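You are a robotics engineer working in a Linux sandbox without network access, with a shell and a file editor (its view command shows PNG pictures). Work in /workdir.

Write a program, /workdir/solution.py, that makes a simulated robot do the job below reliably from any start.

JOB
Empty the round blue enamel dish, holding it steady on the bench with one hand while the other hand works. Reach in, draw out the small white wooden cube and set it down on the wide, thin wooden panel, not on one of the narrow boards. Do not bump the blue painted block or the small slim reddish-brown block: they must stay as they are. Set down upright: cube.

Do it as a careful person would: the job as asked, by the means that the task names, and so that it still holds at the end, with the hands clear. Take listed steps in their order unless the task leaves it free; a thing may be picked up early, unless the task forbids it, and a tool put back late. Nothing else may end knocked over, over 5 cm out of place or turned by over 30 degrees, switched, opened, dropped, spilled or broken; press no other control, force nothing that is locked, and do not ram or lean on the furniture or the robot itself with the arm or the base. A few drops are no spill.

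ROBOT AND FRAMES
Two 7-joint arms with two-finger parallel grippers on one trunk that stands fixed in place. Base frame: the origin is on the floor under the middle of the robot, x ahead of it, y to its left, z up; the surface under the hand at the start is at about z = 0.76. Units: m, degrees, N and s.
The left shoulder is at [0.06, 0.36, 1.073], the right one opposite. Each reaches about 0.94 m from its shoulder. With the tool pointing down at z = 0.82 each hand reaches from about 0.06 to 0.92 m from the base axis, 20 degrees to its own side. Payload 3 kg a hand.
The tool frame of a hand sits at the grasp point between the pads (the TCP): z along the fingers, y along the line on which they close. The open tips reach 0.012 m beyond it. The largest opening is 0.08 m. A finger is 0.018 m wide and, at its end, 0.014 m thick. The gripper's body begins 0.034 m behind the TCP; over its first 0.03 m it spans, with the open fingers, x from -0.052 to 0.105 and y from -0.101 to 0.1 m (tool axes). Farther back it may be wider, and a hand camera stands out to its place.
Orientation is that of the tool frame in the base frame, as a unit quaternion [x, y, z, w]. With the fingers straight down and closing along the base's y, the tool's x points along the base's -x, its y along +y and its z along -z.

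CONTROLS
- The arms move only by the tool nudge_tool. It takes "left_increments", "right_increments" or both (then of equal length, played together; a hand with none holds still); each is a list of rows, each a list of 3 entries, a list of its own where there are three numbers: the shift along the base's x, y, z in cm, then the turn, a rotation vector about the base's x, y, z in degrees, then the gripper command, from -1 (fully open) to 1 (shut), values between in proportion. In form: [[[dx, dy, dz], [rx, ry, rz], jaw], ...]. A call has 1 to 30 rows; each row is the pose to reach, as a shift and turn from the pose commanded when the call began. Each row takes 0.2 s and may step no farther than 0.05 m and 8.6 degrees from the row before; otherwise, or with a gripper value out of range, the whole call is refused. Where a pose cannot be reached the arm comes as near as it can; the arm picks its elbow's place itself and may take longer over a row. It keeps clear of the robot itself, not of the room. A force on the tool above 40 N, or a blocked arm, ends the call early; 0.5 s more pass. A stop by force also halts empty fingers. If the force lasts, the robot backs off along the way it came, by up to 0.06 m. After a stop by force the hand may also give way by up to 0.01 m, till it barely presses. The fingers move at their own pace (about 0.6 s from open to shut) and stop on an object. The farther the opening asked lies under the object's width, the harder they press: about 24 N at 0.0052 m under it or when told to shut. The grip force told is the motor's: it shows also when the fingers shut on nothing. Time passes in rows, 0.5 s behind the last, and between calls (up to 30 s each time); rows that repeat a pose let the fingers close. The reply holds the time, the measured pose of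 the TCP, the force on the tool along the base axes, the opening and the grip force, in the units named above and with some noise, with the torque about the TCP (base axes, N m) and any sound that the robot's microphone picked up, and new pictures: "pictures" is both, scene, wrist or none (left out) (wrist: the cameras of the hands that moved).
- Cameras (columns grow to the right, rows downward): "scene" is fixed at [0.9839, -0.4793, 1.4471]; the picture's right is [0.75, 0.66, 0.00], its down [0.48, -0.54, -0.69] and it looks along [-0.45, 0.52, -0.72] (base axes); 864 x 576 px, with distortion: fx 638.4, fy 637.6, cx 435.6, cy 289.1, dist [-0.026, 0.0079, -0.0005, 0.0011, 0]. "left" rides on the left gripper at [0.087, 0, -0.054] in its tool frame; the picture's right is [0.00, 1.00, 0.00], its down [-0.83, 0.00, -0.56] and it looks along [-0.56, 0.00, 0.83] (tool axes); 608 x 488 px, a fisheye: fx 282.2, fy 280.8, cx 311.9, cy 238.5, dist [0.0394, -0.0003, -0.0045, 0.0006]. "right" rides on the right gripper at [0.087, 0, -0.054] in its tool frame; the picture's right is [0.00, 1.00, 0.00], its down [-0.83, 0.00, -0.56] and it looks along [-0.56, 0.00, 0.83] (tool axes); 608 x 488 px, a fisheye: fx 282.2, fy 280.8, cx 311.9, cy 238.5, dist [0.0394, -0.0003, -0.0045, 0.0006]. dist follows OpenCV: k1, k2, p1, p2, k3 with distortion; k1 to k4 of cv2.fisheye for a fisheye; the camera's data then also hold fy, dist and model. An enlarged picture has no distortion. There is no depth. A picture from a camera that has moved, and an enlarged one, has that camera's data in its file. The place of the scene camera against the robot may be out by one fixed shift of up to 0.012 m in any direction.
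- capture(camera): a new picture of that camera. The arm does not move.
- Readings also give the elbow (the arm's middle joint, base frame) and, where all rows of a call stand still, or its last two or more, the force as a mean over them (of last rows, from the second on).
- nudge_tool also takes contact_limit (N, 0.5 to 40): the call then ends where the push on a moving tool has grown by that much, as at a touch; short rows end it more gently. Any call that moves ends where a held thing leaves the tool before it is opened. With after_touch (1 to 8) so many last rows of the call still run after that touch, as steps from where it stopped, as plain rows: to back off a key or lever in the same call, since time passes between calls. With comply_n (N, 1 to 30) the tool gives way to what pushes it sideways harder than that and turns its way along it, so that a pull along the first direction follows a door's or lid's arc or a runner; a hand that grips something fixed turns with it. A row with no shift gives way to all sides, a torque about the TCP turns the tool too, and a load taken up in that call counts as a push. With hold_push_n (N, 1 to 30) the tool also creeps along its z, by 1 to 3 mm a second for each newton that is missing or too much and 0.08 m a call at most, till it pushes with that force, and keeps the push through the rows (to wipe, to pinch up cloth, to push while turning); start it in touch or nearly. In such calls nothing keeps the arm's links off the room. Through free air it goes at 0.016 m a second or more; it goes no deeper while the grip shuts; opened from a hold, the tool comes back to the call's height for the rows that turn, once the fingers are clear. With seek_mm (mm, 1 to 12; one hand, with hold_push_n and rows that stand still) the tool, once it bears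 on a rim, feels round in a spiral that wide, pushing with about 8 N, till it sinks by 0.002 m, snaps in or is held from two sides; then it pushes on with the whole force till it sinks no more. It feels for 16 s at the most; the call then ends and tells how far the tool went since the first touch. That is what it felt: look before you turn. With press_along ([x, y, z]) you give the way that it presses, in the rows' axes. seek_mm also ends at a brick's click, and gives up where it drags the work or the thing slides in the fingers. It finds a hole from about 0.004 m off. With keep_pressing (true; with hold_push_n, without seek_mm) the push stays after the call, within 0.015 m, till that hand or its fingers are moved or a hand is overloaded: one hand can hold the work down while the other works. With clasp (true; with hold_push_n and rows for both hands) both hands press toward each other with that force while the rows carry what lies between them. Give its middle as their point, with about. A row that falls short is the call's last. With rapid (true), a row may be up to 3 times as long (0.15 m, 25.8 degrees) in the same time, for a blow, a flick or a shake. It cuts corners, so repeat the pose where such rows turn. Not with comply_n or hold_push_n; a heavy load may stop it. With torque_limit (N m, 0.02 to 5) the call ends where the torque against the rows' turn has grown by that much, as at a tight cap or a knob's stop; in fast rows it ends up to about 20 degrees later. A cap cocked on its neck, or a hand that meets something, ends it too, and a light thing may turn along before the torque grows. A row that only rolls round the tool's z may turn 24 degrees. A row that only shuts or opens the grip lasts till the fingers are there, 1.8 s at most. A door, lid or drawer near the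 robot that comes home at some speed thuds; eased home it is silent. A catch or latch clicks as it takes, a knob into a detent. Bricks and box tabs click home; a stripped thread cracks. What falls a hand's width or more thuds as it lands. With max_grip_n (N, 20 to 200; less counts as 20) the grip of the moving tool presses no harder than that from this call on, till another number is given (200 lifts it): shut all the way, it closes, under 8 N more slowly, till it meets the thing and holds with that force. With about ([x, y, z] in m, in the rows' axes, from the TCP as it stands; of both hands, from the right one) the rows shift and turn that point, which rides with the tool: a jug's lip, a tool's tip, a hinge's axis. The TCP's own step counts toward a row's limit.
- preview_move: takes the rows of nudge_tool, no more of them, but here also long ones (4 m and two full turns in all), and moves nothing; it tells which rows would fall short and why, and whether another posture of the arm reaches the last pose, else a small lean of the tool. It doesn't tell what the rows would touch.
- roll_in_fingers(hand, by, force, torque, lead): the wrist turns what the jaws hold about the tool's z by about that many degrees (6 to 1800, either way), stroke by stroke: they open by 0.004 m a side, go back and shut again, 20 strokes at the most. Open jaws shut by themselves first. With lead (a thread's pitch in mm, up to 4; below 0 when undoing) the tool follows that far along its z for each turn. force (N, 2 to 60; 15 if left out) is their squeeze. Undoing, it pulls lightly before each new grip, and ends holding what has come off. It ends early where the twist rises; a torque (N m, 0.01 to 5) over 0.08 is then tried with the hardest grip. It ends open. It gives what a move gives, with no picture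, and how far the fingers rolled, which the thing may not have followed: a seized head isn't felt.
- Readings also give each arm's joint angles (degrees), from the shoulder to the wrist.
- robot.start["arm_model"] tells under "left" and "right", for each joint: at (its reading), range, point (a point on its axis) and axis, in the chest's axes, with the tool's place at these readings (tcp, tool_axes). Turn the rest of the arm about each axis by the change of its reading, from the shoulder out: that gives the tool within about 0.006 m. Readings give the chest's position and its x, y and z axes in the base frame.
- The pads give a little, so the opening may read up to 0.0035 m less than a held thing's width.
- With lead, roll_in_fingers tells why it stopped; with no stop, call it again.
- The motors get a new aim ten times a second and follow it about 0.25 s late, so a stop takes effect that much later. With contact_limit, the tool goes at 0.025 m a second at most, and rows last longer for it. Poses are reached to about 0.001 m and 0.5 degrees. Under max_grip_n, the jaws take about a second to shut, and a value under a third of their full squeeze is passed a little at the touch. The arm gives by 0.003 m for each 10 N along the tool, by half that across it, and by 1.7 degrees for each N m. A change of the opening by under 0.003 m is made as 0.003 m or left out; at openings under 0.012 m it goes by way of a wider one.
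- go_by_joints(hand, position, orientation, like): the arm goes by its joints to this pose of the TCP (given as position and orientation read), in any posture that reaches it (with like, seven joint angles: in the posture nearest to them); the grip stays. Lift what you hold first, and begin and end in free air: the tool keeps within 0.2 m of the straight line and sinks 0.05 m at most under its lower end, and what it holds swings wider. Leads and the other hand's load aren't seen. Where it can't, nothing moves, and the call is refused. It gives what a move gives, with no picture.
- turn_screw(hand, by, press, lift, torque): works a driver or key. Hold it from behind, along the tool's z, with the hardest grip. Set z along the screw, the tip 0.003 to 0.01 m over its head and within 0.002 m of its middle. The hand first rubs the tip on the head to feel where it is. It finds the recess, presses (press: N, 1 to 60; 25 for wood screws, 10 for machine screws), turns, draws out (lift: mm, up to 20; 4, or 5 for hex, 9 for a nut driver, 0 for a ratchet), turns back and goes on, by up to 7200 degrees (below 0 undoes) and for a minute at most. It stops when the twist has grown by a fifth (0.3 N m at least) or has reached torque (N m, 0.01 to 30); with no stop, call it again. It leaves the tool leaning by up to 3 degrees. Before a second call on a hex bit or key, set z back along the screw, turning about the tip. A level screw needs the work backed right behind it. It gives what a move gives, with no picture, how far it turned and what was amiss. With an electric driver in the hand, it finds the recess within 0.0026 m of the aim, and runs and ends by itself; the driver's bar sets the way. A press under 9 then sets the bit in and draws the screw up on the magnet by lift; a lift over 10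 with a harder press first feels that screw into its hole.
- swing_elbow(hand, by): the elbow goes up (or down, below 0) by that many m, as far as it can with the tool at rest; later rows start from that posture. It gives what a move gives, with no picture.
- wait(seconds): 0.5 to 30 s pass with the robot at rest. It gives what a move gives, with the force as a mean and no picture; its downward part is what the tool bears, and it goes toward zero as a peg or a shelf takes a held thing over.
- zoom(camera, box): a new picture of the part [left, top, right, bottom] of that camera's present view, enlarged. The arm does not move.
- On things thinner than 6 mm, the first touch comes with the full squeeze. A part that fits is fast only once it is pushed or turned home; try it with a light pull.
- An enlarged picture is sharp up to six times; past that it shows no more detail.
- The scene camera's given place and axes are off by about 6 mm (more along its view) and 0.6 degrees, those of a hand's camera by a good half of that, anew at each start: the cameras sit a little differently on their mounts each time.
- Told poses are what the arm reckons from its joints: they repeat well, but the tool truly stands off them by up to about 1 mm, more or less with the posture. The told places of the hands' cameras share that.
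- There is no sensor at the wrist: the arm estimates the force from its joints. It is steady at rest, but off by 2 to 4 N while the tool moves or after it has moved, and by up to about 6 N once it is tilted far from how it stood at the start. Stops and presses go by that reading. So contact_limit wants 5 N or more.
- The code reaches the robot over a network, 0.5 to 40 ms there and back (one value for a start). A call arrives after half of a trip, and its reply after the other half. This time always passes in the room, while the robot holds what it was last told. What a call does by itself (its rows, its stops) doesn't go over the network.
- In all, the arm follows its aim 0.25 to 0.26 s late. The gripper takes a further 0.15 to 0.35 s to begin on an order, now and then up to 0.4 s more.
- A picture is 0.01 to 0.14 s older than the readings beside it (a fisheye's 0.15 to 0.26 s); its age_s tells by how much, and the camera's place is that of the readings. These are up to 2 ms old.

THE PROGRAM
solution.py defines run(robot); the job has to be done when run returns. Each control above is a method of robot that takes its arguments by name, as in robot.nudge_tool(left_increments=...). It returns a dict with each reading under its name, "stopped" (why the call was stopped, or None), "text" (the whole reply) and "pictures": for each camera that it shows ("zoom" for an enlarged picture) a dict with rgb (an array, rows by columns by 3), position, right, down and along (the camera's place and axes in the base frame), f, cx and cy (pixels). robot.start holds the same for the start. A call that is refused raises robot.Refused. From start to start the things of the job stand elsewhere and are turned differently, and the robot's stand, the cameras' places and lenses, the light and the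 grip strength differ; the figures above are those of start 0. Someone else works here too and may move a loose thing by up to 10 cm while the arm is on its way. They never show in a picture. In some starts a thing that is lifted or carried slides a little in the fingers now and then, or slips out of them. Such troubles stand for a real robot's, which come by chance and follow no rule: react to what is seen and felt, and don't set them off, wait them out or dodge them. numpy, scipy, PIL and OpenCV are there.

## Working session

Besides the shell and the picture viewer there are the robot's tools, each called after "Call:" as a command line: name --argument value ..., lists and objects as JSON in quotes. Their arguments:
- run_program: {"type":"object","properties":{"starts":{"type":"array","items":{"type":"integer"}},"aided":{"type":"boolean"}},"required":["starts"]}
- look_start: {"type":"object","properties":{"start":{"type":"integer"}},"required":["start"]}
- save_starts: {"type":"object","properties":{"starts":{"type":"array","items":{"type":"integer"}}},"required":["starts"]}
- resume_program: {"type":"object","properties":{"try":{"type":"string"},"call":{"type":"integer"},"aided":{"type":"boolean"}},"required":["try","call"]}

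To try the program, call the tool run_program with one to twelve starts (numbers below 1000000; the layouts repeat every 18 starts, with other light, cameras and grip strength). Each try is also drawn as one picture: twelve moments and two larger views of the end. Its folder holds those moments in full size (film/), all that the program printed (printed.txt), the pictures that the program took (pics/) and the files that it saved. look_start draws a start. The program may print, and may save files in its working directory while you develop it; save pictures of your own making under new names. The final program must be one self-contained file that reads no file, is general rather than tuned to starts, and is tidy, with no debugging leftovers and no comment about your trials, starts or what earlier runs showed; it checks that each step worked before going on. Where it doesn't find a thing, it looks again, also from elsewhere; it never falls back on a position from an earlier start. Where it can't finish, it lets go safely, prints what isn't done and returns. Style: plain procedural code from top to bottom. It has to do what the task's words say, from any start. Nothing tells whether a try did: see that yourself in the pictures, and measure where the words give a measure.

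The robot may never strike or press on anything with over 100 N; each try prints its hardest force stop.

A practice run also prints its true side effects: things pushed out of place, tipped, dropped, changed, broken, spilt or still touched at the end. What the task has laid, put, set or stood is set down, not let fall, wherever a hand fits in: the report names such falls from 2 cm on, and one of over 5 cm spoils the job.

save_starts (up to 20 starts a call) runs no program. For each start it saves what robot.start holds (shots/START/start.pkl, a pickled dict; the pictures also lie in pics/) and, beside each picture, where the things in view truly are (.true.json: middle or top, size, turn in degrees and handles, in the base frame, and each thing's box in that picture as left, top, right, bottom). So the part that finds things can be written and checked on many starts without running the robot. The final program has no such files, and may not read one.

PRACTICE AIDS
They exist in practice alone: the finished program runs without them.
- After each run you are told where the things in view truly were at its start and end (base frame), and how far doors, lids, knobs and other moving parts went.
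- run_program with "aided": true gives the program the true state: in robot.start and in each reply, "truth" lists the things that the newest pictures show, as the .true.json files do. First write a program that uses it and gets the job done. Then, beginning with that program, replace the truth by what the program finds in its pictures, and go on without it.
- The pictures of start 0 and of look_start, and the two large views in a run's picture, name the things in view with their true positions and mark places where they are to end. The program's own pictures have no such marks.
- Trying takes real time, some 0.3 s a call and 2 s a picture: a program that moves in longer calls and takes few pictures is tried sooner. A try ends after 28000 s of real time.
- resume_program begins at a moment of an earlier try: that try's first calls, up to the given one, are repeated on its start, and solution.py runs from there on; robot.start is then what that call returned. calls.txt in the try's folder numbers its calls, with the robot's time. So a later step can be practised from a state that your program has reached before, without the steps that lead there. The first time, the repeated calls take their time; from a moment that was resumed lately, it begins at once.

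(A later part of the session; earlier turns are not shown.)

View /workdir/runs/006_start0/film.png

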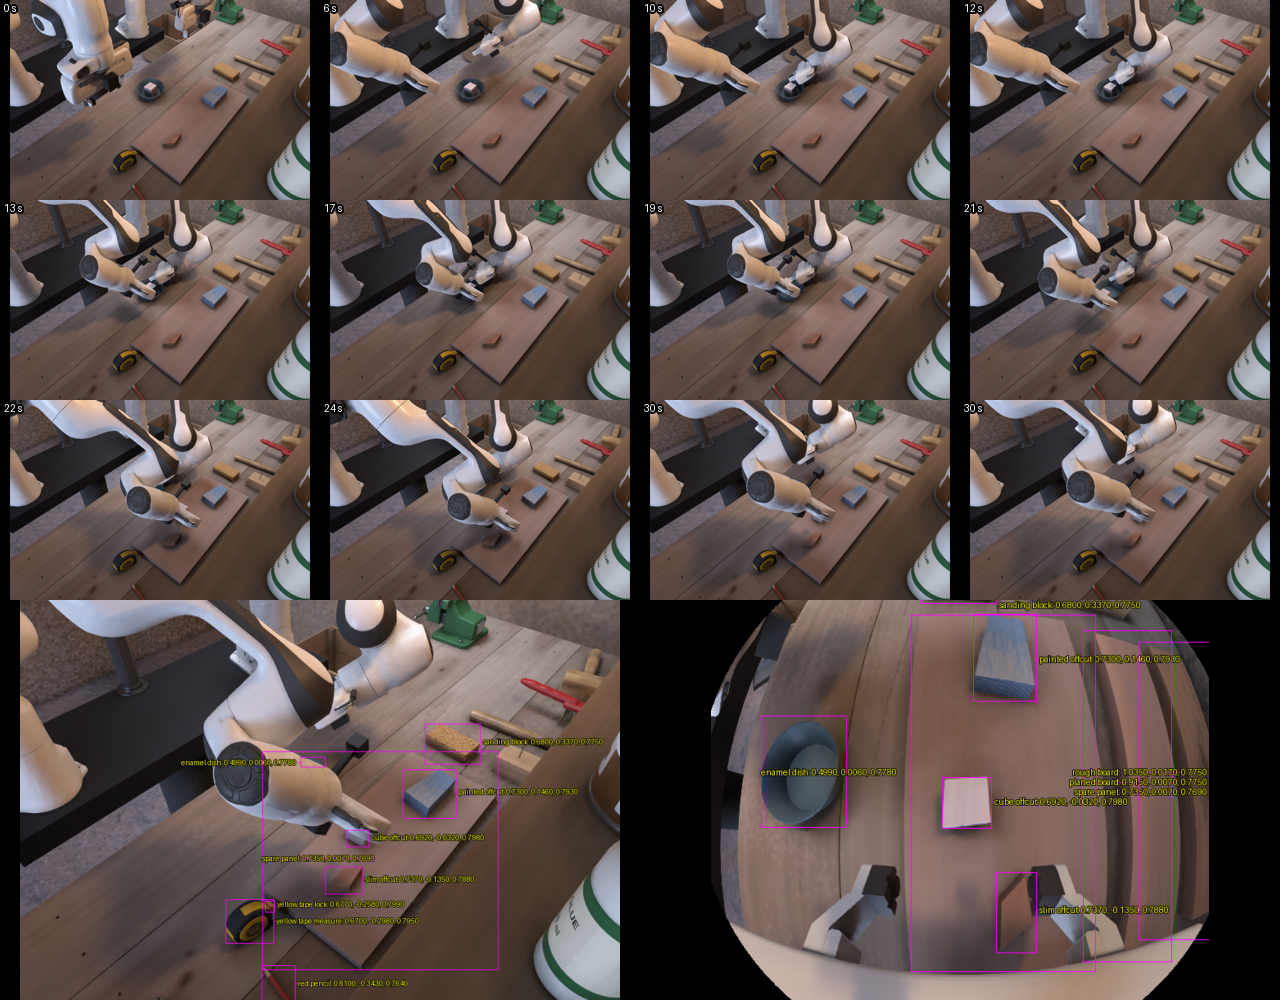

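```bash
cd /workdir && cat mont.py && P=runs/006_start0/pics && python3 mont.py pics/a.png 3 0.9 $P/002_left.png $P/003_left.png $P/006_left.png $P/007_right.png $P/009_right.png $P/010_right.png $P/012_right.png $P/013_right.png $P/015_right.png; cat runs/006_start0/calls.txt | cut -c1-200; cat shots/0/pics/000_scene.true.json | head -c 2500
```

```text
import sys
from PIL import Image
out,cols,scale=sys.argv[1],int(sys.argv[2]),float(sys.argv[3])
ims=[Image.open(f).convert('RGB') for f in sys.argv[4:]]
ims=[i.resize((int(i.width*scale),int(i.height*scale)),Image.LANCZOS) for i in ims]
w=max(i.width for i in ims);h=max(i.height for i in ims)
M=Image.new('RGB',(w*cols,h*((len(ims)+cols-1)//cols)))
for k,i in enumerate(ims): M.paste(i,(w*(k%cols),h*(k//cols)))
M.save(out)
1 3.4 s nudge_tool
2 5.9 s nudge_tool
3 7.3 s nudge_tool
4 8.0 s nudge_tool
5 9.8 s nudge_tool
6 11.5 s nudge_tool
7 13.5 s nudge_tool
8 16.8 s nudge_tool
9 18.4 s nudge_tool
10 19.4 s nudge_tool
11 20.5 s nudge_tool
12 22.3 s nudge_tool
13 24.1 s nudge_tool
14 25.7 s nudge_tool
15 27.1 s nudge_tool
16 28.6 s nudge_tool
17 29.9 s nudge_tool
{"time_s": 0.0, "things": [{"name": "enamel dish", "centre": [0.5, 0.007, 0.778], "size": [0.12, 0.117, 0.036], "yaw": -90.0, "tilt": 0, "foot_top_z": [0.76, 0.796], "box": [364, 226, 446, 291]}, {"name": "cube offcut", "centre": [0.501, 0.006, 0.784], "size": [0.044, 0.039, 0.04], "yaw": -90.0, "tilt": 0, "foot_top_z": [0.764, 0.804], "box": [384, 236, 422, 278]}, {"name": "spare panel top", "top": [0.735, 0.007, 0.778], "size": [0.44, 0.19], "yaw": -90.0}, {"name": "painted offcut", "centre": [0.73, 0.146, 0.793], "size": [0.113, 0.062, 0.03], "yaw": -90.0, "tilt": 0, "foot_top_z": [0.778, 0.808], "box": [551, 244, 628, 314]}, {"name": "slim offcut", "centre": [0.737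, -0.135, 0.788], "size": [0.077, 0.03, 0.02], "yaw": -90.0, "tilt": 0, "foot_top_z": [0.778, 0.798], "box": [439, 384, 493, 423]}, {"name": "yellow tape lock", "centre": [0.677, -0.258, 0.799], "handles": [[0.678, -0.255, 0.799]], "moves": "slides", "axis": [0.0, 0.0, -1.0], "now": 0.0, "shut_open": [0.0, 0.01], "box": [353, 433, 366, 449]}, {"name": "yellow tape measure", "centre": [0.67, -0.298, 0.795], "size": [0.072, 0.035, 0.07], "yaw": 80.0, "tilt": 0, "foot_top_z": [0.76, 0.83], "box": [296, 431, 365, 494]}, {"name": "yellow tape hook", "centre": [0.672, -0.286, 0.769], "handles": [[0.676, -0.262, 0.766]], "moves": "slides", "axis": [0.17, 0.98, 0.0], "now": -0.0, "shut_open": [0.0, 0.554]}, {"name": "sanding block", "centre": [0.68, 0.337, 0.775], "size": [0.11, 0.062, 0.03], "yaw": -5.0, "tilt": 0, "foot_top_z": [0.76, 0.79], "box": [583, 178, 663, 236]}, {"name": "spare panel", "centre": [0.735, 0.007, 0.769], "size": [0.48, 0.215, 0.018], "yaw": -89.0, "tilt": 0, "foot_top_z": [0.76, 0.778], "box": [349, 218, 688, 532]}, {"name": "red pencil", "centre": [0.81, -0.343, 0.764], "size": [0.17, 0.009, 0.007], "yaw": -10.0, "tilt": 0, "foot_top_z": [0.76, 0.767], "box": [348, 526, 396, 584]}, {"name": "front nail", "centre": [0.83, 0.352, 0.818], "moves": "slides", "axis": [0.0, 0.0, -1.0], "now": 0.0, "shut_open": [0.0, 0.029], "box": [718, 210, 728, 227]}, {"name": "small try square", "centre": [0.793, -0.52, 0.765], "size": [0.285, 0.12, 0.016], "yaw": 0.0, "tilt": 2, "foot_top_z": [0.753, 0.777], "box": [186, 571, 214, 583]}, {"name": "middle nail", "centre": [0.89, 0.352, 0.818], "moves": "slides", "axis": [0.0, 0.0, -1.0], "now": 0.0, "shut_open": [0.0, 0.029]}, {"name": "felt waxing block", "centre": [0.935, -0.293, 0.774], "size": [0.052, 0.042, 0.028], "yaw":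 -80.0, "tilt": 0,
```

View /workdir/pics/a.png

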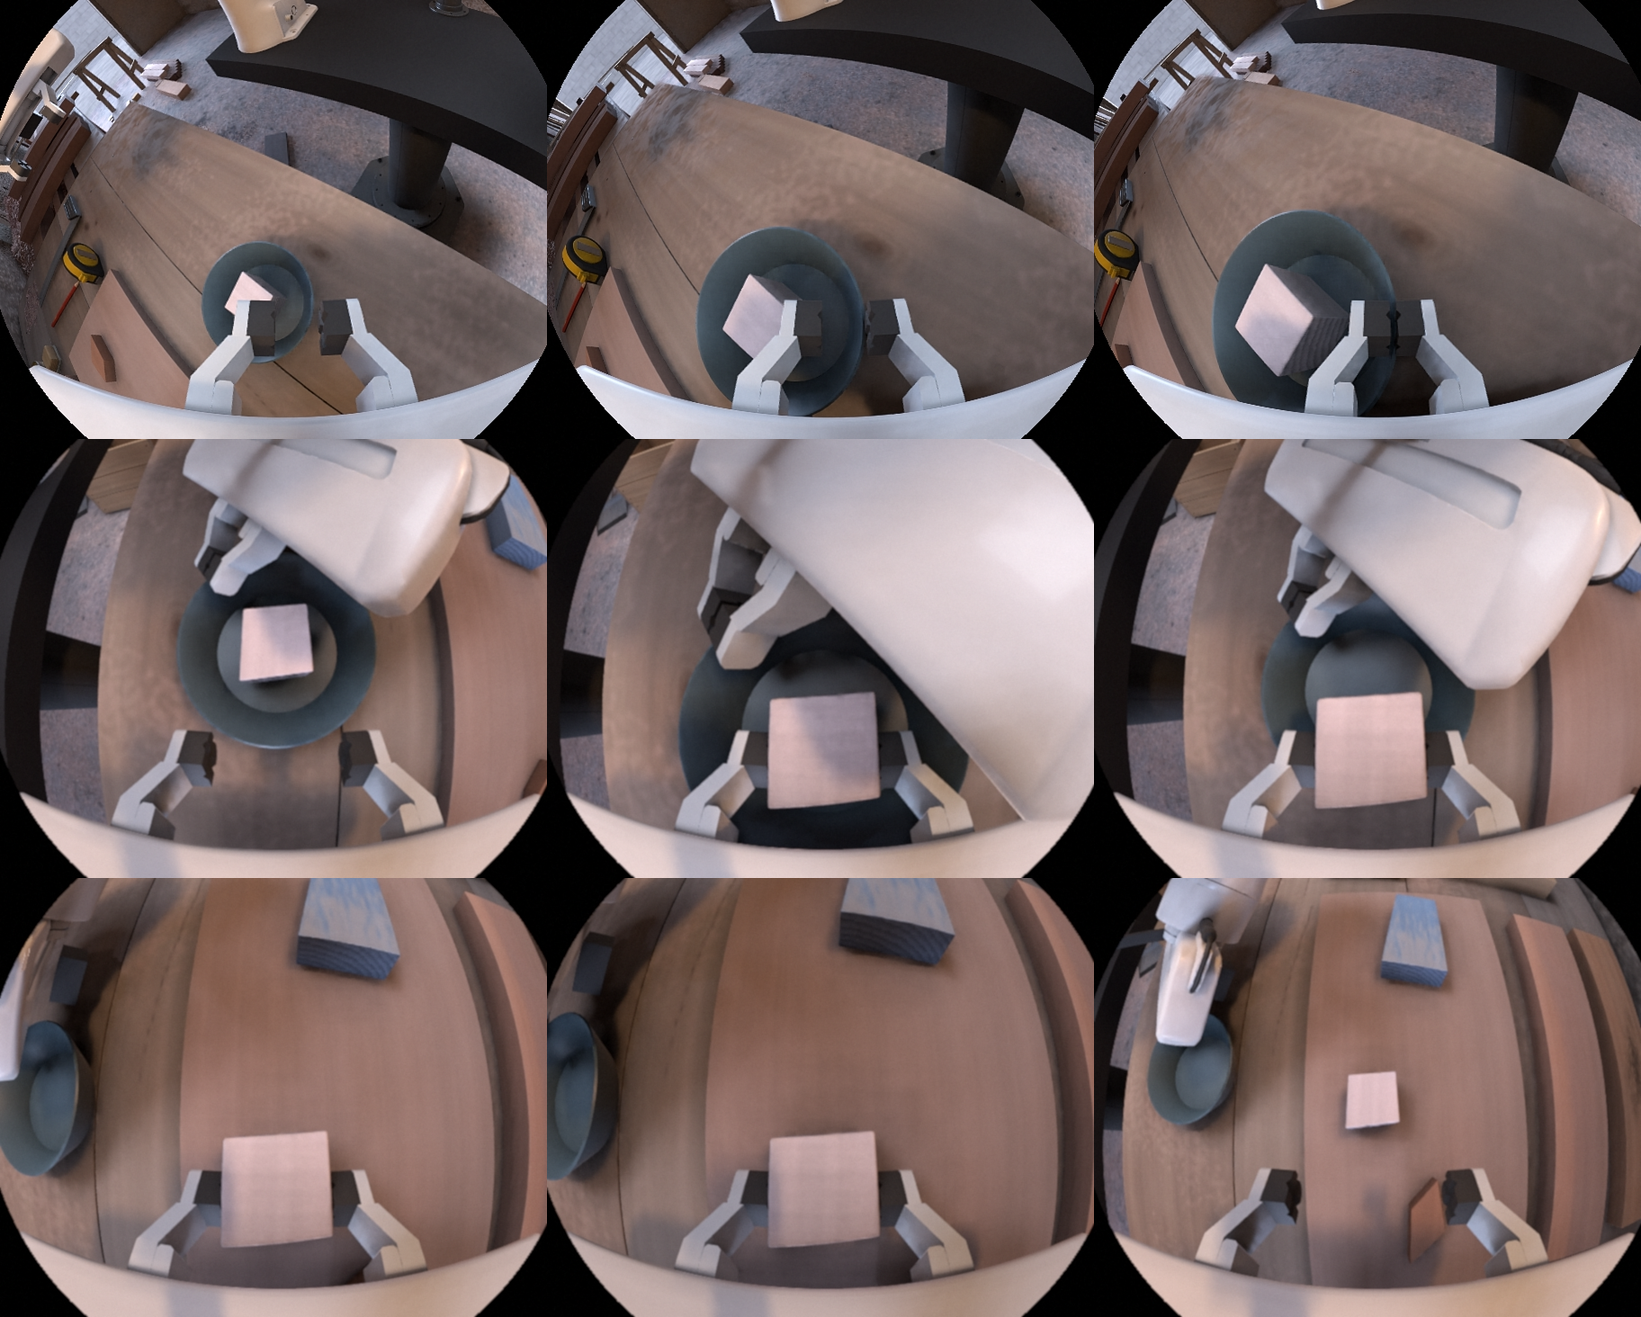

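Call:
run_program --starts '[100,101,102,103,104,105,106,107,108,109,110,111]' --aided true

```text
start 100: the program ran to its end; ended at 30 s after 17 calls; force stops 0; side effects: none; picture: runs/007_start100/film.png
truly, at the start (base frame, m): enamel dish middle [0.55, -0.025, 0.778], turned -90.0 degrees; cube offcut middle [0.551, -0.026, 0.784], turned -90.0 degrees; spare panel top top [0.785, -0.025, 0.778], turned -90.0 degrees; painted offcut middle [0.78, 0.114, 0.793], turned -90.0 degrees; slim offcut middle [0.787, -0.167, 0.788], turned -90.0 degrees; yellow tape lock middle [0.727, -0.29, 0.799], slid to 0.0 (shut 0.0, open 0.01); yellow tape measure middle [0.72, -0.33, 0.795], turned 80.0 degrees; yellow tape hook middle [0.722, -0.318, 0.769], slid to -0.0 (shut 0.0, open 0.554); sanding block middle [0.73, 0.305, 0.775], turned -5.0 degrees; spare panel middle [0.785, -0.025, 0.769], turned -89.0 degrees; small try square middle [0.843, -0.47, 0.765], turned 0.0 degrees; front nail middle [0.88, 0.32, 0.818], slid to 0.0 (shut 0.0, open 0.029); red pencil middle [0.86, -0.375, 0.764], turned -10.0 degrees
truly, at the end (base frame, m): enamel dish middle [0.549, -0.025, 0.778], turned -92.0 degrees; cube offcut middle [0.74, -0.065, 0.798], turned -91.0 degrees; spare panel top top [0.785, -0.025, 0.778], turned -90.0 degrees; painted offcut middle [0.78, 0.114, 0.793], turned -90.0 degrees; slim offcut middle [0.787, -0.167, 0.788], turned -90.0 degrees; spare panel middle [0.785, -0.025, 0.769], turned -89.0 degrees; yellow tape lock middle [0.727, -0.29, 0.799], slid to 0.0 (shut 0.0, open 0.01); yellow tape measure middle [0.72, -0.33, 0.795], turned 80.0 degrees; yellow tape hook middle [0.722, -0.318, 0.769], slid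 to -0.0 (shut 0.0, open 0.554); planed board middle [0.965, -0.025, 0.775], turned -91.0 degrees; red pencil middle [0.86, -0.375, 0.764], turned -10.0 degrees; felt waxing block middle [0.985, -0.325, 0.774], turned -80.0 degrees; sanding block middle [0.73, 0.305, 0.775], turned -5.0 degrees; small try square middle [0.843, -0.47, 0.765], turned 0.0 degrees; rough board middle [1.085, -0.015, 0.775], turned -89.0 degrees
truly, parts that move: yellow tape lock slides from 0 (shut) to 10 (open) mm: 0 at the start, 0 to 0 on the way, 0 at the end; yellow tape hook slides from 0 (shut) to 554 (open) mm: -0 at the start, -0 to -0 on the way, -0 at the end; front nail slides from 0 (shut) to 29 (open) mm: 0 at the start, 0 to 0 on the way, 0 at the end; sundries drawer slides from 0 (shut) to 320 (open) mm: 0 at the start, 0 to 0 on the way, 0 at the end; middle nail slides from 0 (shut) to 29 (open) mm: 0 at the start, 0 to 0 on the way, 0 at the end

start 101: the program ran to its end; ended at 30 s after 17 calls; force stops 0; side effects: none; picture: runs/007_start101/film.png
truly, at the start (base frame, m): enamel dish middle [0.498, 0.07, 0.778], turned -90.0 degrees; cube offcut middle [0.499, 0.069, 0.784], turned -90.0 degrees; spare panel top top [0.733, 0.07, 0.778], turned -90.0 degrees; painted offcut middle [0.728, 0.209, 0.793], turned -90.0 degrees; slim offcut middle [0.735, -0.072, 0.788], turned -90.0 degrees; sanding block middle [0.678, 0.4, 0.775], turned -5.0 degrees; yellow tape lock middle [0.675, -0.195, 0.799], slid to 0.0 (shut 0.0, open 0.01); yellow tape measure middle [0.668, -0.235, 0.795], turned 80.0 degrees; front nail middle [0.828, 0.415, 0.818], slid to 0.0 (shut 0.0, open 0.029); yellow tape hook middle [0.67, -0.223, 0.769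], slid to -0.0 (shut 0.0, open 0.554); middle nail middle [0.888, 0.415, 0.818], slid to 0.0 (shut 0.0, open 0.029); nailed block middle [0.888, 0.415, 0.782], turned 0.0 degrees; spare panel middle [0.733, 0.07, 0.769], turned -89.0 degrees; red pencil middle [0.808, -0.28, 0.764], turned -10.0 degrees; hammer middle [0.808, 0.55, 0.776], turned 3.0 degrees; tool drawer middle [0.643, 0.55, 0.632], slid to 0.0 (shut 0.0, open 0.32)
truly, at the end (base frame, m): enamel dish middle [0.497, 0.07, 0.778], turned -91.0 degrees; cube offcut middle [0.689, 0.03, 0.798], turned -91.0 degrees; spare panel top top [0.733, 0.07, 0.778], turned -90.0 degrees; painted offcut middle [0.728, 0.209, 0.793], turned -90.0 degrees; slim offcut middle [0.735, -0.072, 0.788], turned -90.0 degrees; spare panel middle [0.733, 0.07, 0.769], turned -89.0 degrees; yellow tape lock middle [0.675, -0.195, 0.799], slid to 0.0 (shut 0.0, open 0.01); yellow tape measure middle [0.668, -0.235, 0.795], turned 80.0 degrees; yellow tape hook middle [0.67, -0.223, 0.769], slid to -0.0 (shut 0.0, open 0.554); planed board middle [0.913, 0.07, 0.775], turned -91.0 degrees; sundries drawer middle [0.643, 0.09, 0.632], slid to 0.0 (shut 0.0, open 0.32); red pencil middle [0.808, -0.28, 0.764], turned -10.0 degrees; felt waxing block middle [0.933, -0.23, 0.774], turned -80.0 degrees; sanding block middle [0.678, 0.4, 0.775], turned -5.0 degrees; rough board middle [1.033, 0.08, 0.775], turned -88.0 degrees; wax tin middle [1.028, -0.24, 0.775], turned -90.0 degrees
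truly, parts that move: yellow tape lock slides from 0 (shut) to 10 (open) mm: 0 at the start, 0 to 0 on the way, 0 at the end; front nail slides from 0 (shut) to 29 (open) mm: 0 at the start, 0 to 0 on the way, 0 at the end; yellow tape hook slides from 0 (shut) to 554 (open) mm: -0 at the start, -0 to -0 on the way, -0 at the end; middle nail slides from 0 (shut) to 29 (open) mm: 0 at the start, 0 to 0 on the way, 0 at the end; tool drawer slides from 0 (shut) to 320 (open) mm: 0 at the start, 0 to 0 on the way, 0 at the end; sundries drawer slides from 0 (shut) to 320 (open) mm: 0 at the start, 0 to 0 on the way, 0 at the end

start 102: the program ran to its end; ended at 31 s after 17 calls; force stops 0; side effects: none; picture: runs/007_start102/film.png
truly, at the start (base frame, m): enamel dish middle [0.453, 0.02, 0.778], turned -90.0 degrees; cube offcut middle [0.454, 0.019, 0.784], turned -90.0 degrees; spare panel top top [0.688, 0.02, 0.778], turned -90.0 degrees; painted offcut middle [0.683, 0.159, 0.793], turned -90.0 degrees; slim offcut middle [0.69, -0.122, 0.788], turned -90.0 degrees; yellow tape lock middle [0.63, -0.245, 0.799], slid to 0.0 (shut 0.0, open 0.01); yellow tape measure middle [0.623, -0.285, 0.795], turned 80.0 degrees; sanding block middle [0.633, 0.35, 0.775], turned -5.0 degrees; yellow tape hook middle [0.625, -0.273, 0.769], slid to -0.0 (shut 0.0, open 0.554); front nail middle [0.783, 0.365, 0.818], slid to 0.0 (shut 0.0, open 0.029); red pencil middle [0.763, -0.33, 0.764], turned -10.0 degrees; middle nail middle [0.843, 0.365, 0.818], slid to 0.0 (shut 0.0, open 0.029); small try square middle [0.793, -0.47, 0.765], turned 0.0 degrees; nailed block middle [0.843, 0.365, 0.782], turned 0.0 degrees; spare panel middle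 [0.688, 0.02, 0.769], turned -89.0 degrees; back nail middle [0.903, 0.365, 0.818], slid to 0.0 (shut 0.0, open 0.029)
truly, at the end (base frame, m): enamel dish middle [0.453, 0.019, 0.778], turned -91.0 degrees; cube offcut middle [0.642, -0.019, 0.798], turned -91.0 degrees; spare panel top top [0.688, 0.02, 0.778], turned -90.0 degrees; painted offcut middle [0.683, 0.159, 0.793], turned -90.0 degrees; slim offcut middle [0.69, -0.122, 0.788], turned -90.0 degrees; spare panel middle [0.688, 0.02, 0.769], turned -89.0 degrees; yellow tape lock middle [0.63, -0.245, 0.799], slid to 0.0 (shut 0.0, open 0.01); yellow tape measure middle [0.623, -0.285, 0.795], turned 80.0 degrees; yellow tape hook middle [0.625, -0.273, 0.769], slid to -0.0 (shut 0.0, open 0.554); planed board middle [0.868, 0.02, 0.775], turned -91.0 degrees; sundries drawer middle [0.543, 0.04, 0.632], slid to 0.0 (shut 0.0, open 0.32); red pencil middle [0.763, -0.33, 0.764], turned -10.0 degrees; felt waxing block middle [0.888, -0.28, 0.774], turned -80.0 degrees; sanding block middle [0.633, 0.35, 0.775], turned -5.0 degrees; rough board middle [0.988, 0.03, 0.775], turned -89.0 degrees; small try square middle [0.793, -0.47, 0.765], turned 0.0 degrees
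truly, parts that move: yellow tape lock slides from 0 (shut) to 10 (open) mm: 0 at the start, 0 to 0 on the way, 0 at the end; yellow tape hook slides from 0 (shut) to 554 (open) mm: -0 at the start, -0 to -0 on the way, -0 at the end; front nail slides from 0 (shut) to 29 (open) mm: 0 at the start, 0 to 0 on the way, 0 at the end; middle nail slides from 0 (shut) to 29 (open) mm: 0 at the start, 0 to 0 on the way, 0 at the end; back nail slides from 0 (shut) to 29 (open) mm: 0 at the start, 0 to 0 on the way, 0 at the end; sundries drawer slides from 0 (shut) to 320 (open) mm: 0 at the start, 0 to 0 on the way, 0 at the end

start 103: the program ran to its end; ended at 30 s after 17 calls; force stops 0; side effects: none; picture: runs/007_start103/film.png
truly, at the start (base frame, m): enamel dish middle [0.6, -0.023, 0.778], turned -90.0 degrees; cube offcut middle [0.601, -0.024, 0.784], turned -90.0 degrees; spare panel top top [0.835, -0.023, 0.778], turned -90.0 degrees; painted offcut middle [0.83, 0.116, 0.793], turned -90.0 degrees; slim offcut middle [0.837, -0.165, 0.788], turned -90.0 degrees; yellow tape lock middle [0.777, -0.288, 0.799], slid to 0.0 (shut 0.0, open 0.01); yellow tape measure middle [0.77, -0.328, 0.795], turned 80.0 degrees; yellow tape hook middle [0.772, -0.316, 0.769], slid to -0.0 (shut 0.0, open 0.554); sanding block middle [0.78, 0.307, 0.775], turned -5.0 degrees; sundries drawer middle [0.643, 0.04, 0.632], slid to 0.0 (shut 0.0, open 0.32); small try square middle [0.893, -0.47, 0.765], turned 0.0 degrees
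truly, at the end (base frame, m): enamel dish middle [0.599, -0.024, 0.778], turned -92.0 degrees; cube offcut middle [0.791, -0.063, 0.798], turned -91.0 degrees; spare panel top top [0.835, -0.023, 0.778], turned -90.0 degrees; painted offcut middle [0.83, 0.116, 0.793], turned -90.0 degrees; slim offcut middle [0.837, -0.165, 0.788], turned -90.0 degrees; spare panel middle [0.835, -0.023, 0.769], turned -89.0 degrees; yellow tape lock middle [0.777, -0.288, 0.799], slid to 0.0 (shut 0.0, open 0.01); yellow tape measure middle [0.77, -0.328, 0.795], turned 80.0 degrees; yellow tape hook middle [0.772, -0.316, 0.769], slid to -0.0 (shut 0.0, open 0.554); planed board middle [1.015, -0.023, 0.775], turned -91.0 degrees; red pencil middle [0.91, -0.373, 0.764], turned -10.0 degrees; felt waxing block middle [1.035, -0.323, 0.774], turned -80.0 degrees; sanding block middle [0.78, 0.307, 0.775], turned -5.0 degrees; small try square middle [0.893, -0.47, 0.765], turned 0.0 degrees; rough board middle [1.135, -0.013, 0.775], turned -88.0 degrees; wax tin middle [1.13, -0.333, 0.775], turned -90.0 degrees
truly, parts that move: yellow tape lock slides from 0 (shut) to 10 (open) mm: 0 at the start, 0 to 0 on the way, 0 at the end; yellow tape hook slides from 0 (shut) to 554 (open) mm: -0 at the start, -0 to -0 on the way, -0 at the end; sundries drawer slides from 0 (shut) to 320 (open) mm: 0 at the start, 0 to 0 on the way, 0 at the end; front nail slides from 0 (shut) to 29 (open) mm: 0 at the start, 0 to 0 on the way, 0 at the end

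start 104: the program ran to its end; ended at 30 s after 17 calls; force stops 0; side effects: none; picture: runs/007_start104/film.png
truly, at the start (base frame, m): enamel dish middle [0.436, 0.02, 0.778], turned -90.0 degrees; cube offcut middle [0.437, 0.019, 0.784], turned -90.0 degrees; spare panel top top [0.671, 0.02, 0.778], turned -90.0 degrees; painted offcut middle [0.666, 0.159, 0.793], turned -90.0 degrees; slim offcut middle [0.673, -0.122, 0.788], turned -90.0 degrees; sanding block middle [0.616, 0.35, 0.775], turned -5.0 degrees; front nail middle [0.766, 0.365, 0.818], slid to 0.0 (shut 0.0, open 0.029); yellow tape lock middle [0.613, -0.245, 0.799], slid to 0.0 (shut 0.0, open 0.01); yellow tape measure middle [0.606, -0.285, 0.795], turned 80.0 degrees; middle nail middle [0.826, 0.365, 0.818], slid to 0.0 (shut 0.0, open 0.029); yellow tape hook middle [0.608, -0.273, 0.769], slid to -0.0 (shut 0.0, open 0.554); spare panel middle [0.671, 0.02, 0.769], turned -89.0 degrees; nailed block middle [0.826, 0.365, 0.782], turned 0.0 degrees; planed board middle [0.851, 0.02, 0.775], turned -91.0 degrees; red pencil middle [0.746, -0.33, 0.764], turned -10.0 degrees; hammer middle [0.746, 0.5, 0.776], turned 3.0 degrees
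truly, at the end (base frame, m): enamel dish middle [0.435, 0.02, 0.778], turned -92.0 degrees; cube offcut middle [0.626, -0.018, 0.798], turned -90.0 degrees; spare panel top top [0.671, 0.02, 0.778], turned -90.0 degrees; painted offcut middle [0.666, 0.159, 0.793], turned -90.0 degrees; slim offcut middle [0.673, -0.122, 0.788], turned -90.0 degrees; spare panel middle [0.671, 0.02, 0.769], turned -89.0 degrees; yellow tape lock middle [0.613, -0.245, 0.799], slid to 0.0 (shut 0.0, open 0.01); yellow tape measure middle [0.606, -0.285, 0.795], turned 80.0 degrees; yellow tape hook middle [0.608, -0.273, 0.769], slid to -0.0 (shut 0.0, open 0.554); planed board middle [0.851, 0.02, 0.775], turned -91.0 degrees; sundries drawer middle [0.543, 0.04, 0.632], slid to 0.0 (shut 0.0, open 0.32); red pencil middle [0.746, -0.33, 0.764], turned -10.0 degrees; felt waxing block middle [0.871, -0.28, 0.774], turned -80.0 degrees; sanding block middle [0.616, 0.35, 0.775], turned -5.0 degrees; rough board middle [0.971, 0.03, 0.775], turned -89.0 degrees; small try square middle [0.793, -0.47, 0.765], turned 0.0 degrees
truly, parts that move: front nail slides from 0 (shut) to 29 (open) mm: 0 at the start, 0 to 0 on the way, 0 at the end; yellow tape lock slides from 0 (shut) to 10 (open) mm: 0 at the start, 0 to 0 on the way, 0 at the end; middle nail slides from 0 (shut) to 29 (open) mm: 0 at the start, 0 to 0 on the way, 0 at the end; yellow tape hook slides from 0 (shut) to 554 (open) mm: -0 at the start, -0 to -0 on the way, -0 at the end; sundries drawer slides from 0 (shut) to 320 (open) mm: 0 at the start, 0 to 0 on the way, 0 at the end

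start 105: the program ran to its end; ended at 30 s after 17 calls; force stops 0; side effects: none; picture: runs/007_start105/film.png
truly, at the start (base frame, m): enamel dish middle [0.453, 0.07, 0.778], turned -90.0 degrees; cube offcut middle [0.454, 0.069, 0.784], turned -90.0 degrees; spare panel top top [0.688, 0.07, 0.778], turned -90.0 degrees; painted offcut middle [0.683, 0.209, 0.793], turned -90.0 degrees; slim offcut middle [0.69, -0.072, 0.788], turned -90.0 degrees; yellow tape lock middle [0.63, -0.195, 0.799], slid to 0.0 (shut 0.0, open 0.01); yellow tape measure middle [0.623, -0.235, 0.795], turned 80.0 degrees; yellow tape hook middle [0.625, -0.223, 0.769], slid to -0.0 (shut 0.0, open 0.554); spare panel middle [0.688, 0.07, 0.769], turned -89.0 degrees; sanding block middle [0.633, 0.4, 0.775], turned -5.0 degrees; red pencil middle [0.763, -0.28, 0.764], turned -10.0 degrees; felt waxing block middle [0.888, -0.23, 0.774], turned -80.0 degrees; front nail middle [0.783, 0.415, 0.818], slid to 0.0 (shut 0.0, open 0.029); planed board middle [0.868, 0.07, 0.775], turned -91.0 degrees; small try square middle [0.843, -0.42, 0.765], turned 0.0 degrees; middle nail middle [0.843, 0.415, 0.818], slid to 0.0 (shut 0.0, open 0.029)
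truly, at the end (base frame, m): enamel dish middle [0.452, 0.069, 0.778], turned -92.0 degrees; cube offcut middle [0.644, 0.031, 0.798], turned -91.0 degrees; spare panel top top [0.688, 0.07, 0.778], turned -90.0 degrees; painted offcut middle [0.683, 0.209, 0.793], turned -90.0 degrees; slim offcut middle [0.69, -0.072, 0.788], turned -90.0 degrees; spare panel middle [0.688, 0.07, 0.769], turned -89.0 degrees; yellow tape lock middle [0.63, -0.195, 0.799], slid to 0.0 (shut 0.0, open 0.01); yellow tape measure middle [0.623, -0.235, 0.795], turned 80.0 degrees; yellow tape hook middle [0.625, -0.223, 0.769], slid to -0.0 (shut 0.0, open 0.554); planed board middle [0.868, 0.07, 0.775], turned -91.0 degrees; sundries drawer middle [0.593, 0.09, 0.632], slid to 0.0 (shut 0.0, open 0.32); red pencil middle [0.763, -0.28, 0.764], turned -10.0 degrees; felt waxing block middle [0.888, -0.23, 0.774], turned -80.0 degrees; sanding block middle [0.633, 0.4, 0.775], turned -5.0 degrees; rough board middle [0.988, 0.08, 0.775], turned -89.0 degrees; small try square middle [0.843, -0.42, 0.765], turned 0.0 degrees
truly, parts that move: yellow tape lock slides from 0 (shut) to 10 (open) mm: 0 at the start, 0 to 0 on the way, 0 at the end; yellow tape hook slides from 0 (shut) to 554 (open) mm: -0 at the start, -0 to -0 on the way, -0 at the end; front nail slides from 0 (shut) to 29 (open) mm: 0 at the start, 0 to 0 on the way, 0 at the end; middle nail slides from 0 (shut) to 29 (open) mm: 0 at the start, 0 to 0 on the way, 0 at the end; sundries drawer slides from 0 (shut) to 320 (open) mm: 0 at the start, 0 to 0 on the way, 0 at the end

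start 106: the program ran to its end; ended at 31 s after 17 calls; force stops 0; side effects: none; picture: runs/007_start106/film.png
truly, at the start (base frame, m): enamel dish middle [0.473, 0.02, 0.778], turned -90.0 degrees; cube offcut middle [0.474, 0.019, 0.784], turned -90.0 degrees; spare panel top top [0.708, 0.02, 0.778], turned -90.0 degrees; painted offcut middle [0.703, 0.159, 0.793], turned -90.0 degrees; slim offcut middle [0.71, -0.122, 0.788], turned -90.0 degrees; yellow tape lock middle [0.65, -0.245, 0.799], slid to 0.0 (shut 0.0, open 0.01); yellow tape measure middle [0.643, -0.285, 0.795], turned 80.0 degrees; yellow tape hook middle [0.645, -0.273, 0.769], slid to -0.0 (shut 0.0, open 0.554); spare panel middle [0.708, 0.02, 0.769], turned -89.0 degrees; sanding block middle [0.653, 0.35, 0.775], turned -5.0 degrees; red pencil middle [0.783, -0.33, 0.764], turned -10.0 degrees; front nail middle [0.803, 0.365, 0.818], slid to 0.0 (shut 0.0, open 0.029); sundries drawer middle [0.593, 0.04, 0.632], slid to 0.0 (shut 0.0, open 0.32); middle nail middle [0.863, 0.365, 0.818], slid to 0.0 (shut 0.0, open 0.029); small try square middle [0.843, -0.47, 0.765], turned 0.0 degrees; felt waxing block middle [0.908, -0.28, 0.774], turned -80.0 degrees
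truly, at the end (base frame, m): enamel dish middle [0.473, 0.019, 0.778], turned -91.0 degrees; cube offcut middle [0.663, -0.02, 0.798], turned -92.0 degrees; spare panel top top [0.708, 0.02, 0.778], turned -90.0 degrees; painted offcut middle [0.703, 0.159, 0.793], turned -90.0 degrees; slim offcut middle [0.71, -0.122, 0.788], turned -90.0 degrees; spare panel middle [0.708, 0.02, 0.769], turned -89.0 degrees; yellow tape lock middle [0.65, -0.245, 0.799], slid to 0.0 (shut 0.0, open 0.01); yellow tape measure middle [0.643, -0.285, 0.795], turned 80.0 degrees; yellow tape hook middle [0.645, -0.273, 0.769], slid to -0.0 (shut 0.0, open 0.554); planed board middle [0.888, 0.02, 0.775], turned -91.0 degrees; sundries drawer middle [0.593, 0.04, 0.632], slid to 0.0 (shut 0.0, open 0.32); red pencil middle [0.783, -0.33, 0.764], turned -10.0 degrees; sanding block middle [0.653, 0.35, 0.775], turned -5.0 degrees; rough board middle [1.008, 0.03, 0.775], turned -89.0 degrees; wax tin middle [1.003, -0.29, 0.775], turned -90.0 degrees; small try square middle [0.843, -0.47, 0.765], turned 0.0 degrees
truly, parts that move: yellow tape lock slides from 0 (shut) to 10 (open) mm: 0 at the start, 0 to 0 on the way, 0 at the end; yellow tape hook slides from 0 (shut) to 554 (open) mm: -0 at the start, -0 to -0 on the way, -0 at the end; front nail slides from 0 (shut) to 29 (open) mm: 0 at the start, 0 to 0 on the way, 0 at the end; sundries drawer slides from 0 (shut) to 320 (open) mm: 0 at the start, 0 to 0 on the way, 0 at the end; middle nail slides from 0 (shut) to 29 (open) mm: 0 at the start, 0 to 0 on the way, 0 at the end

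start 107: the program ran to its end; ended at 30 s after 17 calls; force stops 0; side effects: none; picture: runs/007_start107/film.png
truly, at the start (base frame, m): enamel dish middle [0.466, 0.02, 0.778], turned -90.0 degrees; cube offcut middle [0.467, 0.019, 0.784], turned -90.0 degrees; spare panel top top [0.701, 0.02, 0.778], turned -90.0 degrees; painted offcut middle [0.696, 0.159, 0.793], turned -90.0 degrees; slim offcut middle [0.703, -0.122, 0.788], turned -90.0 degrees; yellow tape lock middle [0.643, -0.245, 0.799], slid to 0.0 (shut 0.0, open 0.01); yellow tape measure middle [0.636, -0.285, 0.795], turned 80.0 degrees; yellow tape hook middle [0.638, -0.273, 0.769], slid to -0.0 (shut 0.0, open 0.554); red pencil middle [0.776, -0.33, 0.764], turned -10.0 degrees; small try square middle [0.793, -0.47, 0.765], turned 0.0 degrees; felt waxing block middle [0.901, -0.28, 0.774], turned -80.0 degrees; spare panel middle [0.701, 0.02, 0.769], turned -89.0 degrees; sanding block middle [0.646, 0.35, 0.775], turned -5.0 degrees; front nail middle [0.796, 0.365, 0.818], slid to 0.0 (shut 0.0, open 0.029); wax tin middle [0.996, -0.29, 0.775], turned -90.0 degrees; planed board middle [0.881, 0.02, 0.775], turned -91.0 degrees
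truly, at the end (base frame, m): enamel dish middle [0.466, 0.019, 0.778], turned -91.0 degrees; cube offcut middle [0.657, -0.021, 0.798], turned -91.0 degrees; spare panel top top [0.701, 0.02, 0.778], turned -90.0 degrees; painted offcut middle [0.696, 0.159, 0.793], turned -90.0 degrees; slim offcut middle [0.703, -0.122, 0.788], turned -90.0 degrees; spare panel middle [0.701, 0.02, 0.769], turned -89.0 degrees; yellow tape lock middle [0.643, -0.245, 0.799], slid to 0.0 (shut 0.0, open 0.01); yellow tape measure middle [0.636, -0.285, 0.795], turned 80.0 degrees; yellow tape hook middle [0.638, -0.273, 0.769], slid to -0.0 (shut 0.0, open 0.554); planed board middle [0.881, 0.02, 0.775], turned -91.0 degrees; red pencil middle [0.776, -0.33, 0.764], turned -10.0 degrees; felt waxing block middle [0.901, -0.28, 0.774], turned -80.0 degrees; sanding block middle [0.646, 0.35, 0.775], turned -5.0 degrees; rough board middle [1.001, 0.03, 0.775], turned -89.0 degrees; small try square middle [0.793, -0.47, 0.765], turned 0.0 degrees; wax tin middle [0.996, -0.29, 0.775], turned -90.0 degrees
truly, parts that move: yellow tape lock slides from 0 (shut) to 10 (open) mm: 0 at the start, 0 to 0 on the way, 0 at the end; yellow tape hook slides from 0 (shut) to 554 (open) mm: -0 at the start, -0 to -0 on the way, -0 at the end; front nail slides from 0 (shut) to 29 (open) mm: 0 at the start, 0 to 0 on the way, 0 at the end; middle nail slides from 0 (shut) to 29 (open) mm: 0 at the start, 0 to 0 on the way, 0 at the end

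start 108: the program ran to its end; ended at 30 s after 17 calls; force stops 0; side effects: none; picture: runs/007_start108/film.png
truly, at the start (base frame, m): enamel dish middle [0.5, 0.007, 0.778], turned -90.0 degrees; cube offcut middle [0.501, 0.006, 0.784], turned -90.0 degrees; spare panel top top [0.735, 0.007, 0.778], turned -90.0 degrees; painted offcut middle [0.73, 0.146, 0.793], turned -90.0 degrees; slim offcut middle [0.737, -0.135, 0.788], turned -90.0 degrees; yellow tape lock middle [0.677, -0.258, 0.799], slid to 0.0 (shut 0.0, open 0.01); yellow tape measure middle [0.67, -0.298, 0.795], turned 80.0 degrees; yellow tape hook middle [0.672, -0.286, 0.769], slid to -0.0 (shut 0.0, open 0.554); sanding block middle [0.68, 0.337, 0.775], turned -5.0 degrees; spare panel middle [0.735, 0.007, 0.769], turned -89.0 degrees; red pencil middle [0.81, -0.343, 0.764], turned -10.0 degrees; front nail middle [0.83, 0.352, 0.818], slid to 0.0 (shut 0.0, open 0.029); sundries drawer middle [0.543, -0.01, 0.632], slid to 0.0 (shut 0.0, open 0.32); small try square middle [0.793, -0.52, 0.765], turned 0.0 degrees
truly, at the end (base frame, m): enamel dish middle [0.499, 0.006, 0.778], turned -91.0 degrees; cube offcut middle [0.69, -0.033, 0.798], turned -91.0 degrees; spare panel top top [0.735, 0.007, 0.778], turned -90.0 degrees; painted offcut middle [0.73, 0.146, 0.793], turned -90.0 degrees; slim offcut middle [0.737, -0.135, 0.788], turned -90.0 degrees; spare panel middle [0.735, 0.007, 0.769], turned -89.0 degrees; yellow tape lock middle [0.677, -0.258, 0.799], slid to 0.0 (shut 0.0, open 0.01); yellow tape measure middle [0.67, -0.298, 0.795], turned 80.0 degrees; yellow tape hook middle [0.672, -0.286, 0.769], slid to -0.0 (shut 0.0,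 open 0.554); planed board middle [0.915, 0.007, 0.775], turned -91.0 degrees; red pencil middle [0.81, -0.343, 0.764], turned -10.0 degrees; sanding block middle [0.68, 0.337, 0.775], turned -5.0 degrees; rough board middle [1.035, 0.017, 0.775], turned -89.0 degrees
truly, parts that move: yellow tape lock slides from 0 (shut) to 10 (open) mm: 0 at the start, 0 to 0 on the way, 0 at the end; yellow tape hook slides from 0 (shut) to 554 (open) mm: -0 at the start, -0 to -0 on the way, -0 at the end; front nail slides from 0 (shut) to 29 (open) mm: 0 at the start, 0 to 0 on the way, 0 at the end; sundries drawer slides from 0 (shut) to 320 (open) mm: 0 at the start, 0 to 0 on the way, 0 at the end; middle nail slides from 0 (shut) to 29 (open) mm: 0 at the start, 0 to 0 on the way, 0 at the end

start 109: the program ran to its end; ended at 31 s after 17 calls; force stops 0; side effects: none; picture: runs/007_start109/film.png
truly, at the start (base frame, m): enamel dish middle [0.52, -0.03, 0.778], turned -90.0 degrees; cube offcut middle [0.521, -0.031, 0.784], turned -90.0 degrees; spare panel top top [0.755, -0.03, 0.778], turned -90.0 degrees; painted offcut middle [0.75, 0.109, 0.793], turned -90.0 degrees; slim offcut middle [0.757, -0.172, 0.788], turned -90.0 degrees; sanding block middle [0.7, 0.3, 0.775], turned -5.0 degrees; yellow tape lock middle [0.697, -0.295, 0.799], slid to 0.0 (shut 0.0, open 0.01); yellow tape measure middle [0.69, -0.335, 0.795], turned 80.0 degrees; front nail middle [0.85, 0.315, 0.818], slid to 0.0 (shut 0.0, open 0.029); yellow tape hook middle [0.692, -0.323, 0.769], slid to -0.0 (shut 0.0, open 0.554); spare panel middle [0.755, -0.03, 0.769], turned -89.0 degrees; middle nail middle [0.91, 0.315, 0.818], slid to 0.0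 (shut 0.0, open 0.029); nailed block middle [0.91, 0.315, 0.782], turned 0.0 degrees; red pencil middle [0.83, -0.38, 0.764], turned -10.0 degrees; planed board middle [0.935, -0.03, 0.775], turned -91.0 degrees
truly, at the end (base frame, m): enamel dish middle [0.519, -0.032, 0.778], turned -92.0 degrees; cube offcut middle [0.711, -0.07, 0.798], turned -91.0 degrees; spare panel top top [0.755, -0.03, 0.778], turned -90.0 degrees; painted offcut middle [0.75, 0.109, 0.793], turned -90.0 degrees; slim offcut middle [0.757, -0.172, 0.788], turned -90.0 degrees; spare panel middle [0.755, -0.03, 0.769], turned -89.0 degrees; yellow tape lock middle [0.697, -0.295, 0.799], slid to 0.0 (shut 0.0, open 0.01); yellow tape measure middle [0.69, -0.335, 0.795], turned 80.0 degrees; yellow tape hook middle [0.692, -0.323, 0.769], slid to -0.0 (shut 0.0, open 0.554); planed board middle [0.935, -0.03, 0.775], turned -91.0 degrees; red pencil middle [0.83, -0.38, 0.764], turned -10.0 degrees; felt waxing block middle [0.955, -0.33, 0.774], turned -80.0 degrees; sanding block middle [0.7, 0.3, 0.775], turned -5.0 degrees; rough board middle [1.055, -0.02, 0.775], turned -89.0 degrees; small try square middle [0.843, -0.52, 0.765], turned 0.0 degrees
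truly, parts that move: yellow tape lock slides from 0 (shut) to 10 (open) mm: 0 at the start, 0 to 0 on the way, 0 at the end; front nail slides from 0 (shut) to 29 (open) mm: 0 at the start, 0 to 0 on the way, 0 at the end; yellow tape hook slides from 0 (shut) to 554 (open) mm: -0 at the start, -0 to -0 on the way, -0 at the end; middle nail slides from 0 (shut) to 29 (open) mm: 0 at the start, 0 to 0 on the way, 0 at the end

start 110: the program ran to its end; ended at 31 s after 17 calls; force stops 0; side effects: none; picture: runs/007_start110/film.png
truly, at the start (base frame, m): enamel dish middle [0.588, -0.03, 0.778], turned -90.0 degrees; cube offcut middle [0.589, -0.031, 0.784], turned -90.0 degrees; spare panel top top [0.823, -0.03, 0.778], turned -90.0 degrees; painted offcut middle [0.818, 0.109, 0.793], turned -90.0 degrees; slim offcut middle [0.825, -0.172, 0.788], turned -90.0 degrees; yellow tape lock middle [0.765, -0.295, 0.799], slid to 0.0 (shut 0.0, open 0.01); yellow tape measure middle [0.758, -0.335, 0.795], turned 80.0 degrees; yellow tape hook middle [0.76, -0.323, 0.769], slid to -0.0 (shut 0.0, open 0.554); sanding block middle [0.768, 0.3, 0.775], turned -5.0 degrees; small try square middle [0.843, -0.52, 0.765], turned 0.0 degrees
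truly, at the end (base frame, m): enamel dish middle [0.586, -0.031, 0.778], turned -92.0 degrees; cube offcut middle [0.78, -0.07, 0.798], turned -91.0 degrees; spare panel top top [0.823, -0.03, 0.778], turned -90.0 degrees; painted offcut middle [0.818, 0.109, 0.793], turned -90.0 degrees; slim offcut middle [0.825, -0.172, 0.788], turned -90.0 degrees; spare panel middle [0.823, -0.03, 0.769], turned -89.0 degrees; yellow tape lock middle [0.765, -0.295, 0.799], slid to 0.0 (shut 0.0, open 0.01); yellow tape measure middle [0.758, -0.335, 0.795], turned 80.0 degrees; yellow tape hook middle [0.76, -0.323, 0.769], slid to -0.0 (shut 0.0, open 0.554); planed board middle [1.003, -0.03, 0.775], turned -91.0 degrees; red pencil middle [0.898, -0.38, 0.764], turned -10.0 degrees; felt waxing block middle [1.023, -0.33, 0.774], turned -80.0 degrees; sanding block middle [0.768, 0.3, 0.775], turned -5.0 degrees; rough board middle [1.123, -0.02, 0.775], turned -89.0 degrees; small try square middle [0.843, -0.52, 0.765], turned 0.0 degrees
truly, parts that move: yellow tape lock slides from 0 (shut) to 10 (open) mm: 0 at the start, 0 to 0 on the way, 0 at the end; yellow tape hook slides from 0 (shut) to 554 (open) mm: -0 at the start, -0 to -0 on the way, -0 at the end; sundries drawer slides from 0 (shut) to 320 (open) mm: 0 at the start, 0 to 0 on the way, 0 at the end; front nail slides from 0 (shut) to 29 (open) mm: 0 at the start, 0 to 0 on the way, 0 at the end; middle nail slides from 0 (shut) to 29 (open) mm: 0 at the start, 0 to 0 on the way, 0 at the end

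start 111: the program ran to its end; ended at 30 s after 17 calls; force stops 0; side effects: none; picture: runs/007_start111/film.png
truly, at the start (base frame, m): enamel dish middle [0.555, 0.02, 0.778], turned -90.0 degrees; cube offcut middle [0.556, 0.019, 0.784], turned -90.0 degrees; spare panel top top [0.79, 0.02, 0.778], turned -90.0 degrees; painted offcut middle [0.785, 0.159, 0.793], turned -90.0 degrees; slim offcut middle [0.792, -0.122, 0.788], turned -90.0 degrees; sanding block middle [0.735, 0.35, 0.775], turned -5.0 degrees; yellow tape lock middle [0.732, -0.245, 0.799], slid to 0.0 (shut 0.0, open 0.01); yellow tape measure middle [0.725, -0.285, 0.795], turned 80.0 degrees; yellow tape hook middle [0.727, -0.273, 0.769], slid to -0.0 (shut 0.0, open 0.554); front nail middle [0.885, 0.365, 0.818], slid to 0.0 (shut 0.0, open 0.029); middle nail middle [0.945, 0.365, 0.818], slid to 0.0 (shut 0.0, open 0.029)
truly, at the end (base frame, m): enamel dish middle [0.554, 0.019, 0.778], turned -91.0 degrees; cube offcut middle [0.745, -0.019, 0.798], turned -91.0 degrees; spare panel top top [0.79, 0.02, 0.778], turned -90.0 degrees; painted offcut middle [0.785, 0.159, 0.793], turned -90.0 degrees; slim offcut middle [0.792, -0.122, 0.788], turned -90.0 degrees; spare panel middle [0.79, 0.02, 0.769], turned -89.0 degrees; yellow tape lock middle [0.732, -0.245, 0.799], slid to 0.0 (shut 0.0, open 0.01); yellow tape measure middle [0.725, -0.285, 0.795], turned 80.0 degrees; yellow tape hook middle [0.727, -0.273, 0.769], slid to -0.0 (shut 0.0, open 0.554); planed board middle [0.97, 0.02, 0.775], turned -91.0 degrees; sundries drawer middle [0.643, 0.04, 0.632], slid to 0.0 (shut 0.0, open 0.32); paint brush middle [0.65, 0.06, 0.611],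 turned -87.0 degrees; red pencil middle [0.865, -0.33, 0.764], turned -10.0 degrees; felt waxing block middle [0.99, -0.28, 0.774], turned -80.0 degrees; sanding block middle [0.735, 0.35, 0.775], turned -5.0 degrees; rough board middle [1.09, 0.03, 0.775], turned -89.0 degrees
truly, parts that move: yellow tape lock slides from 0 (shut) to 10 (open) mm: 0 at the start, 0 to 0 on the way, 0 at the end; yellow tape hook slides from 0 (shut) to 554 (open) mm: -0 at the start, -0 to -0 on the way, -0 at the end; front nail slides from 0 (shut) to 29 (open) mm: 0 at the start, 0 to 0 on the way, 0 at the end; middle nail slides from 0 (shut) to 29 (open) mm: 0 at the start, 0 to 0 on the way, 0 at the end; sundries drawer slides from 0 (shut) to 320 (open) mm: 0 at the start, 0 to 0 on the way, 0 at the end
```

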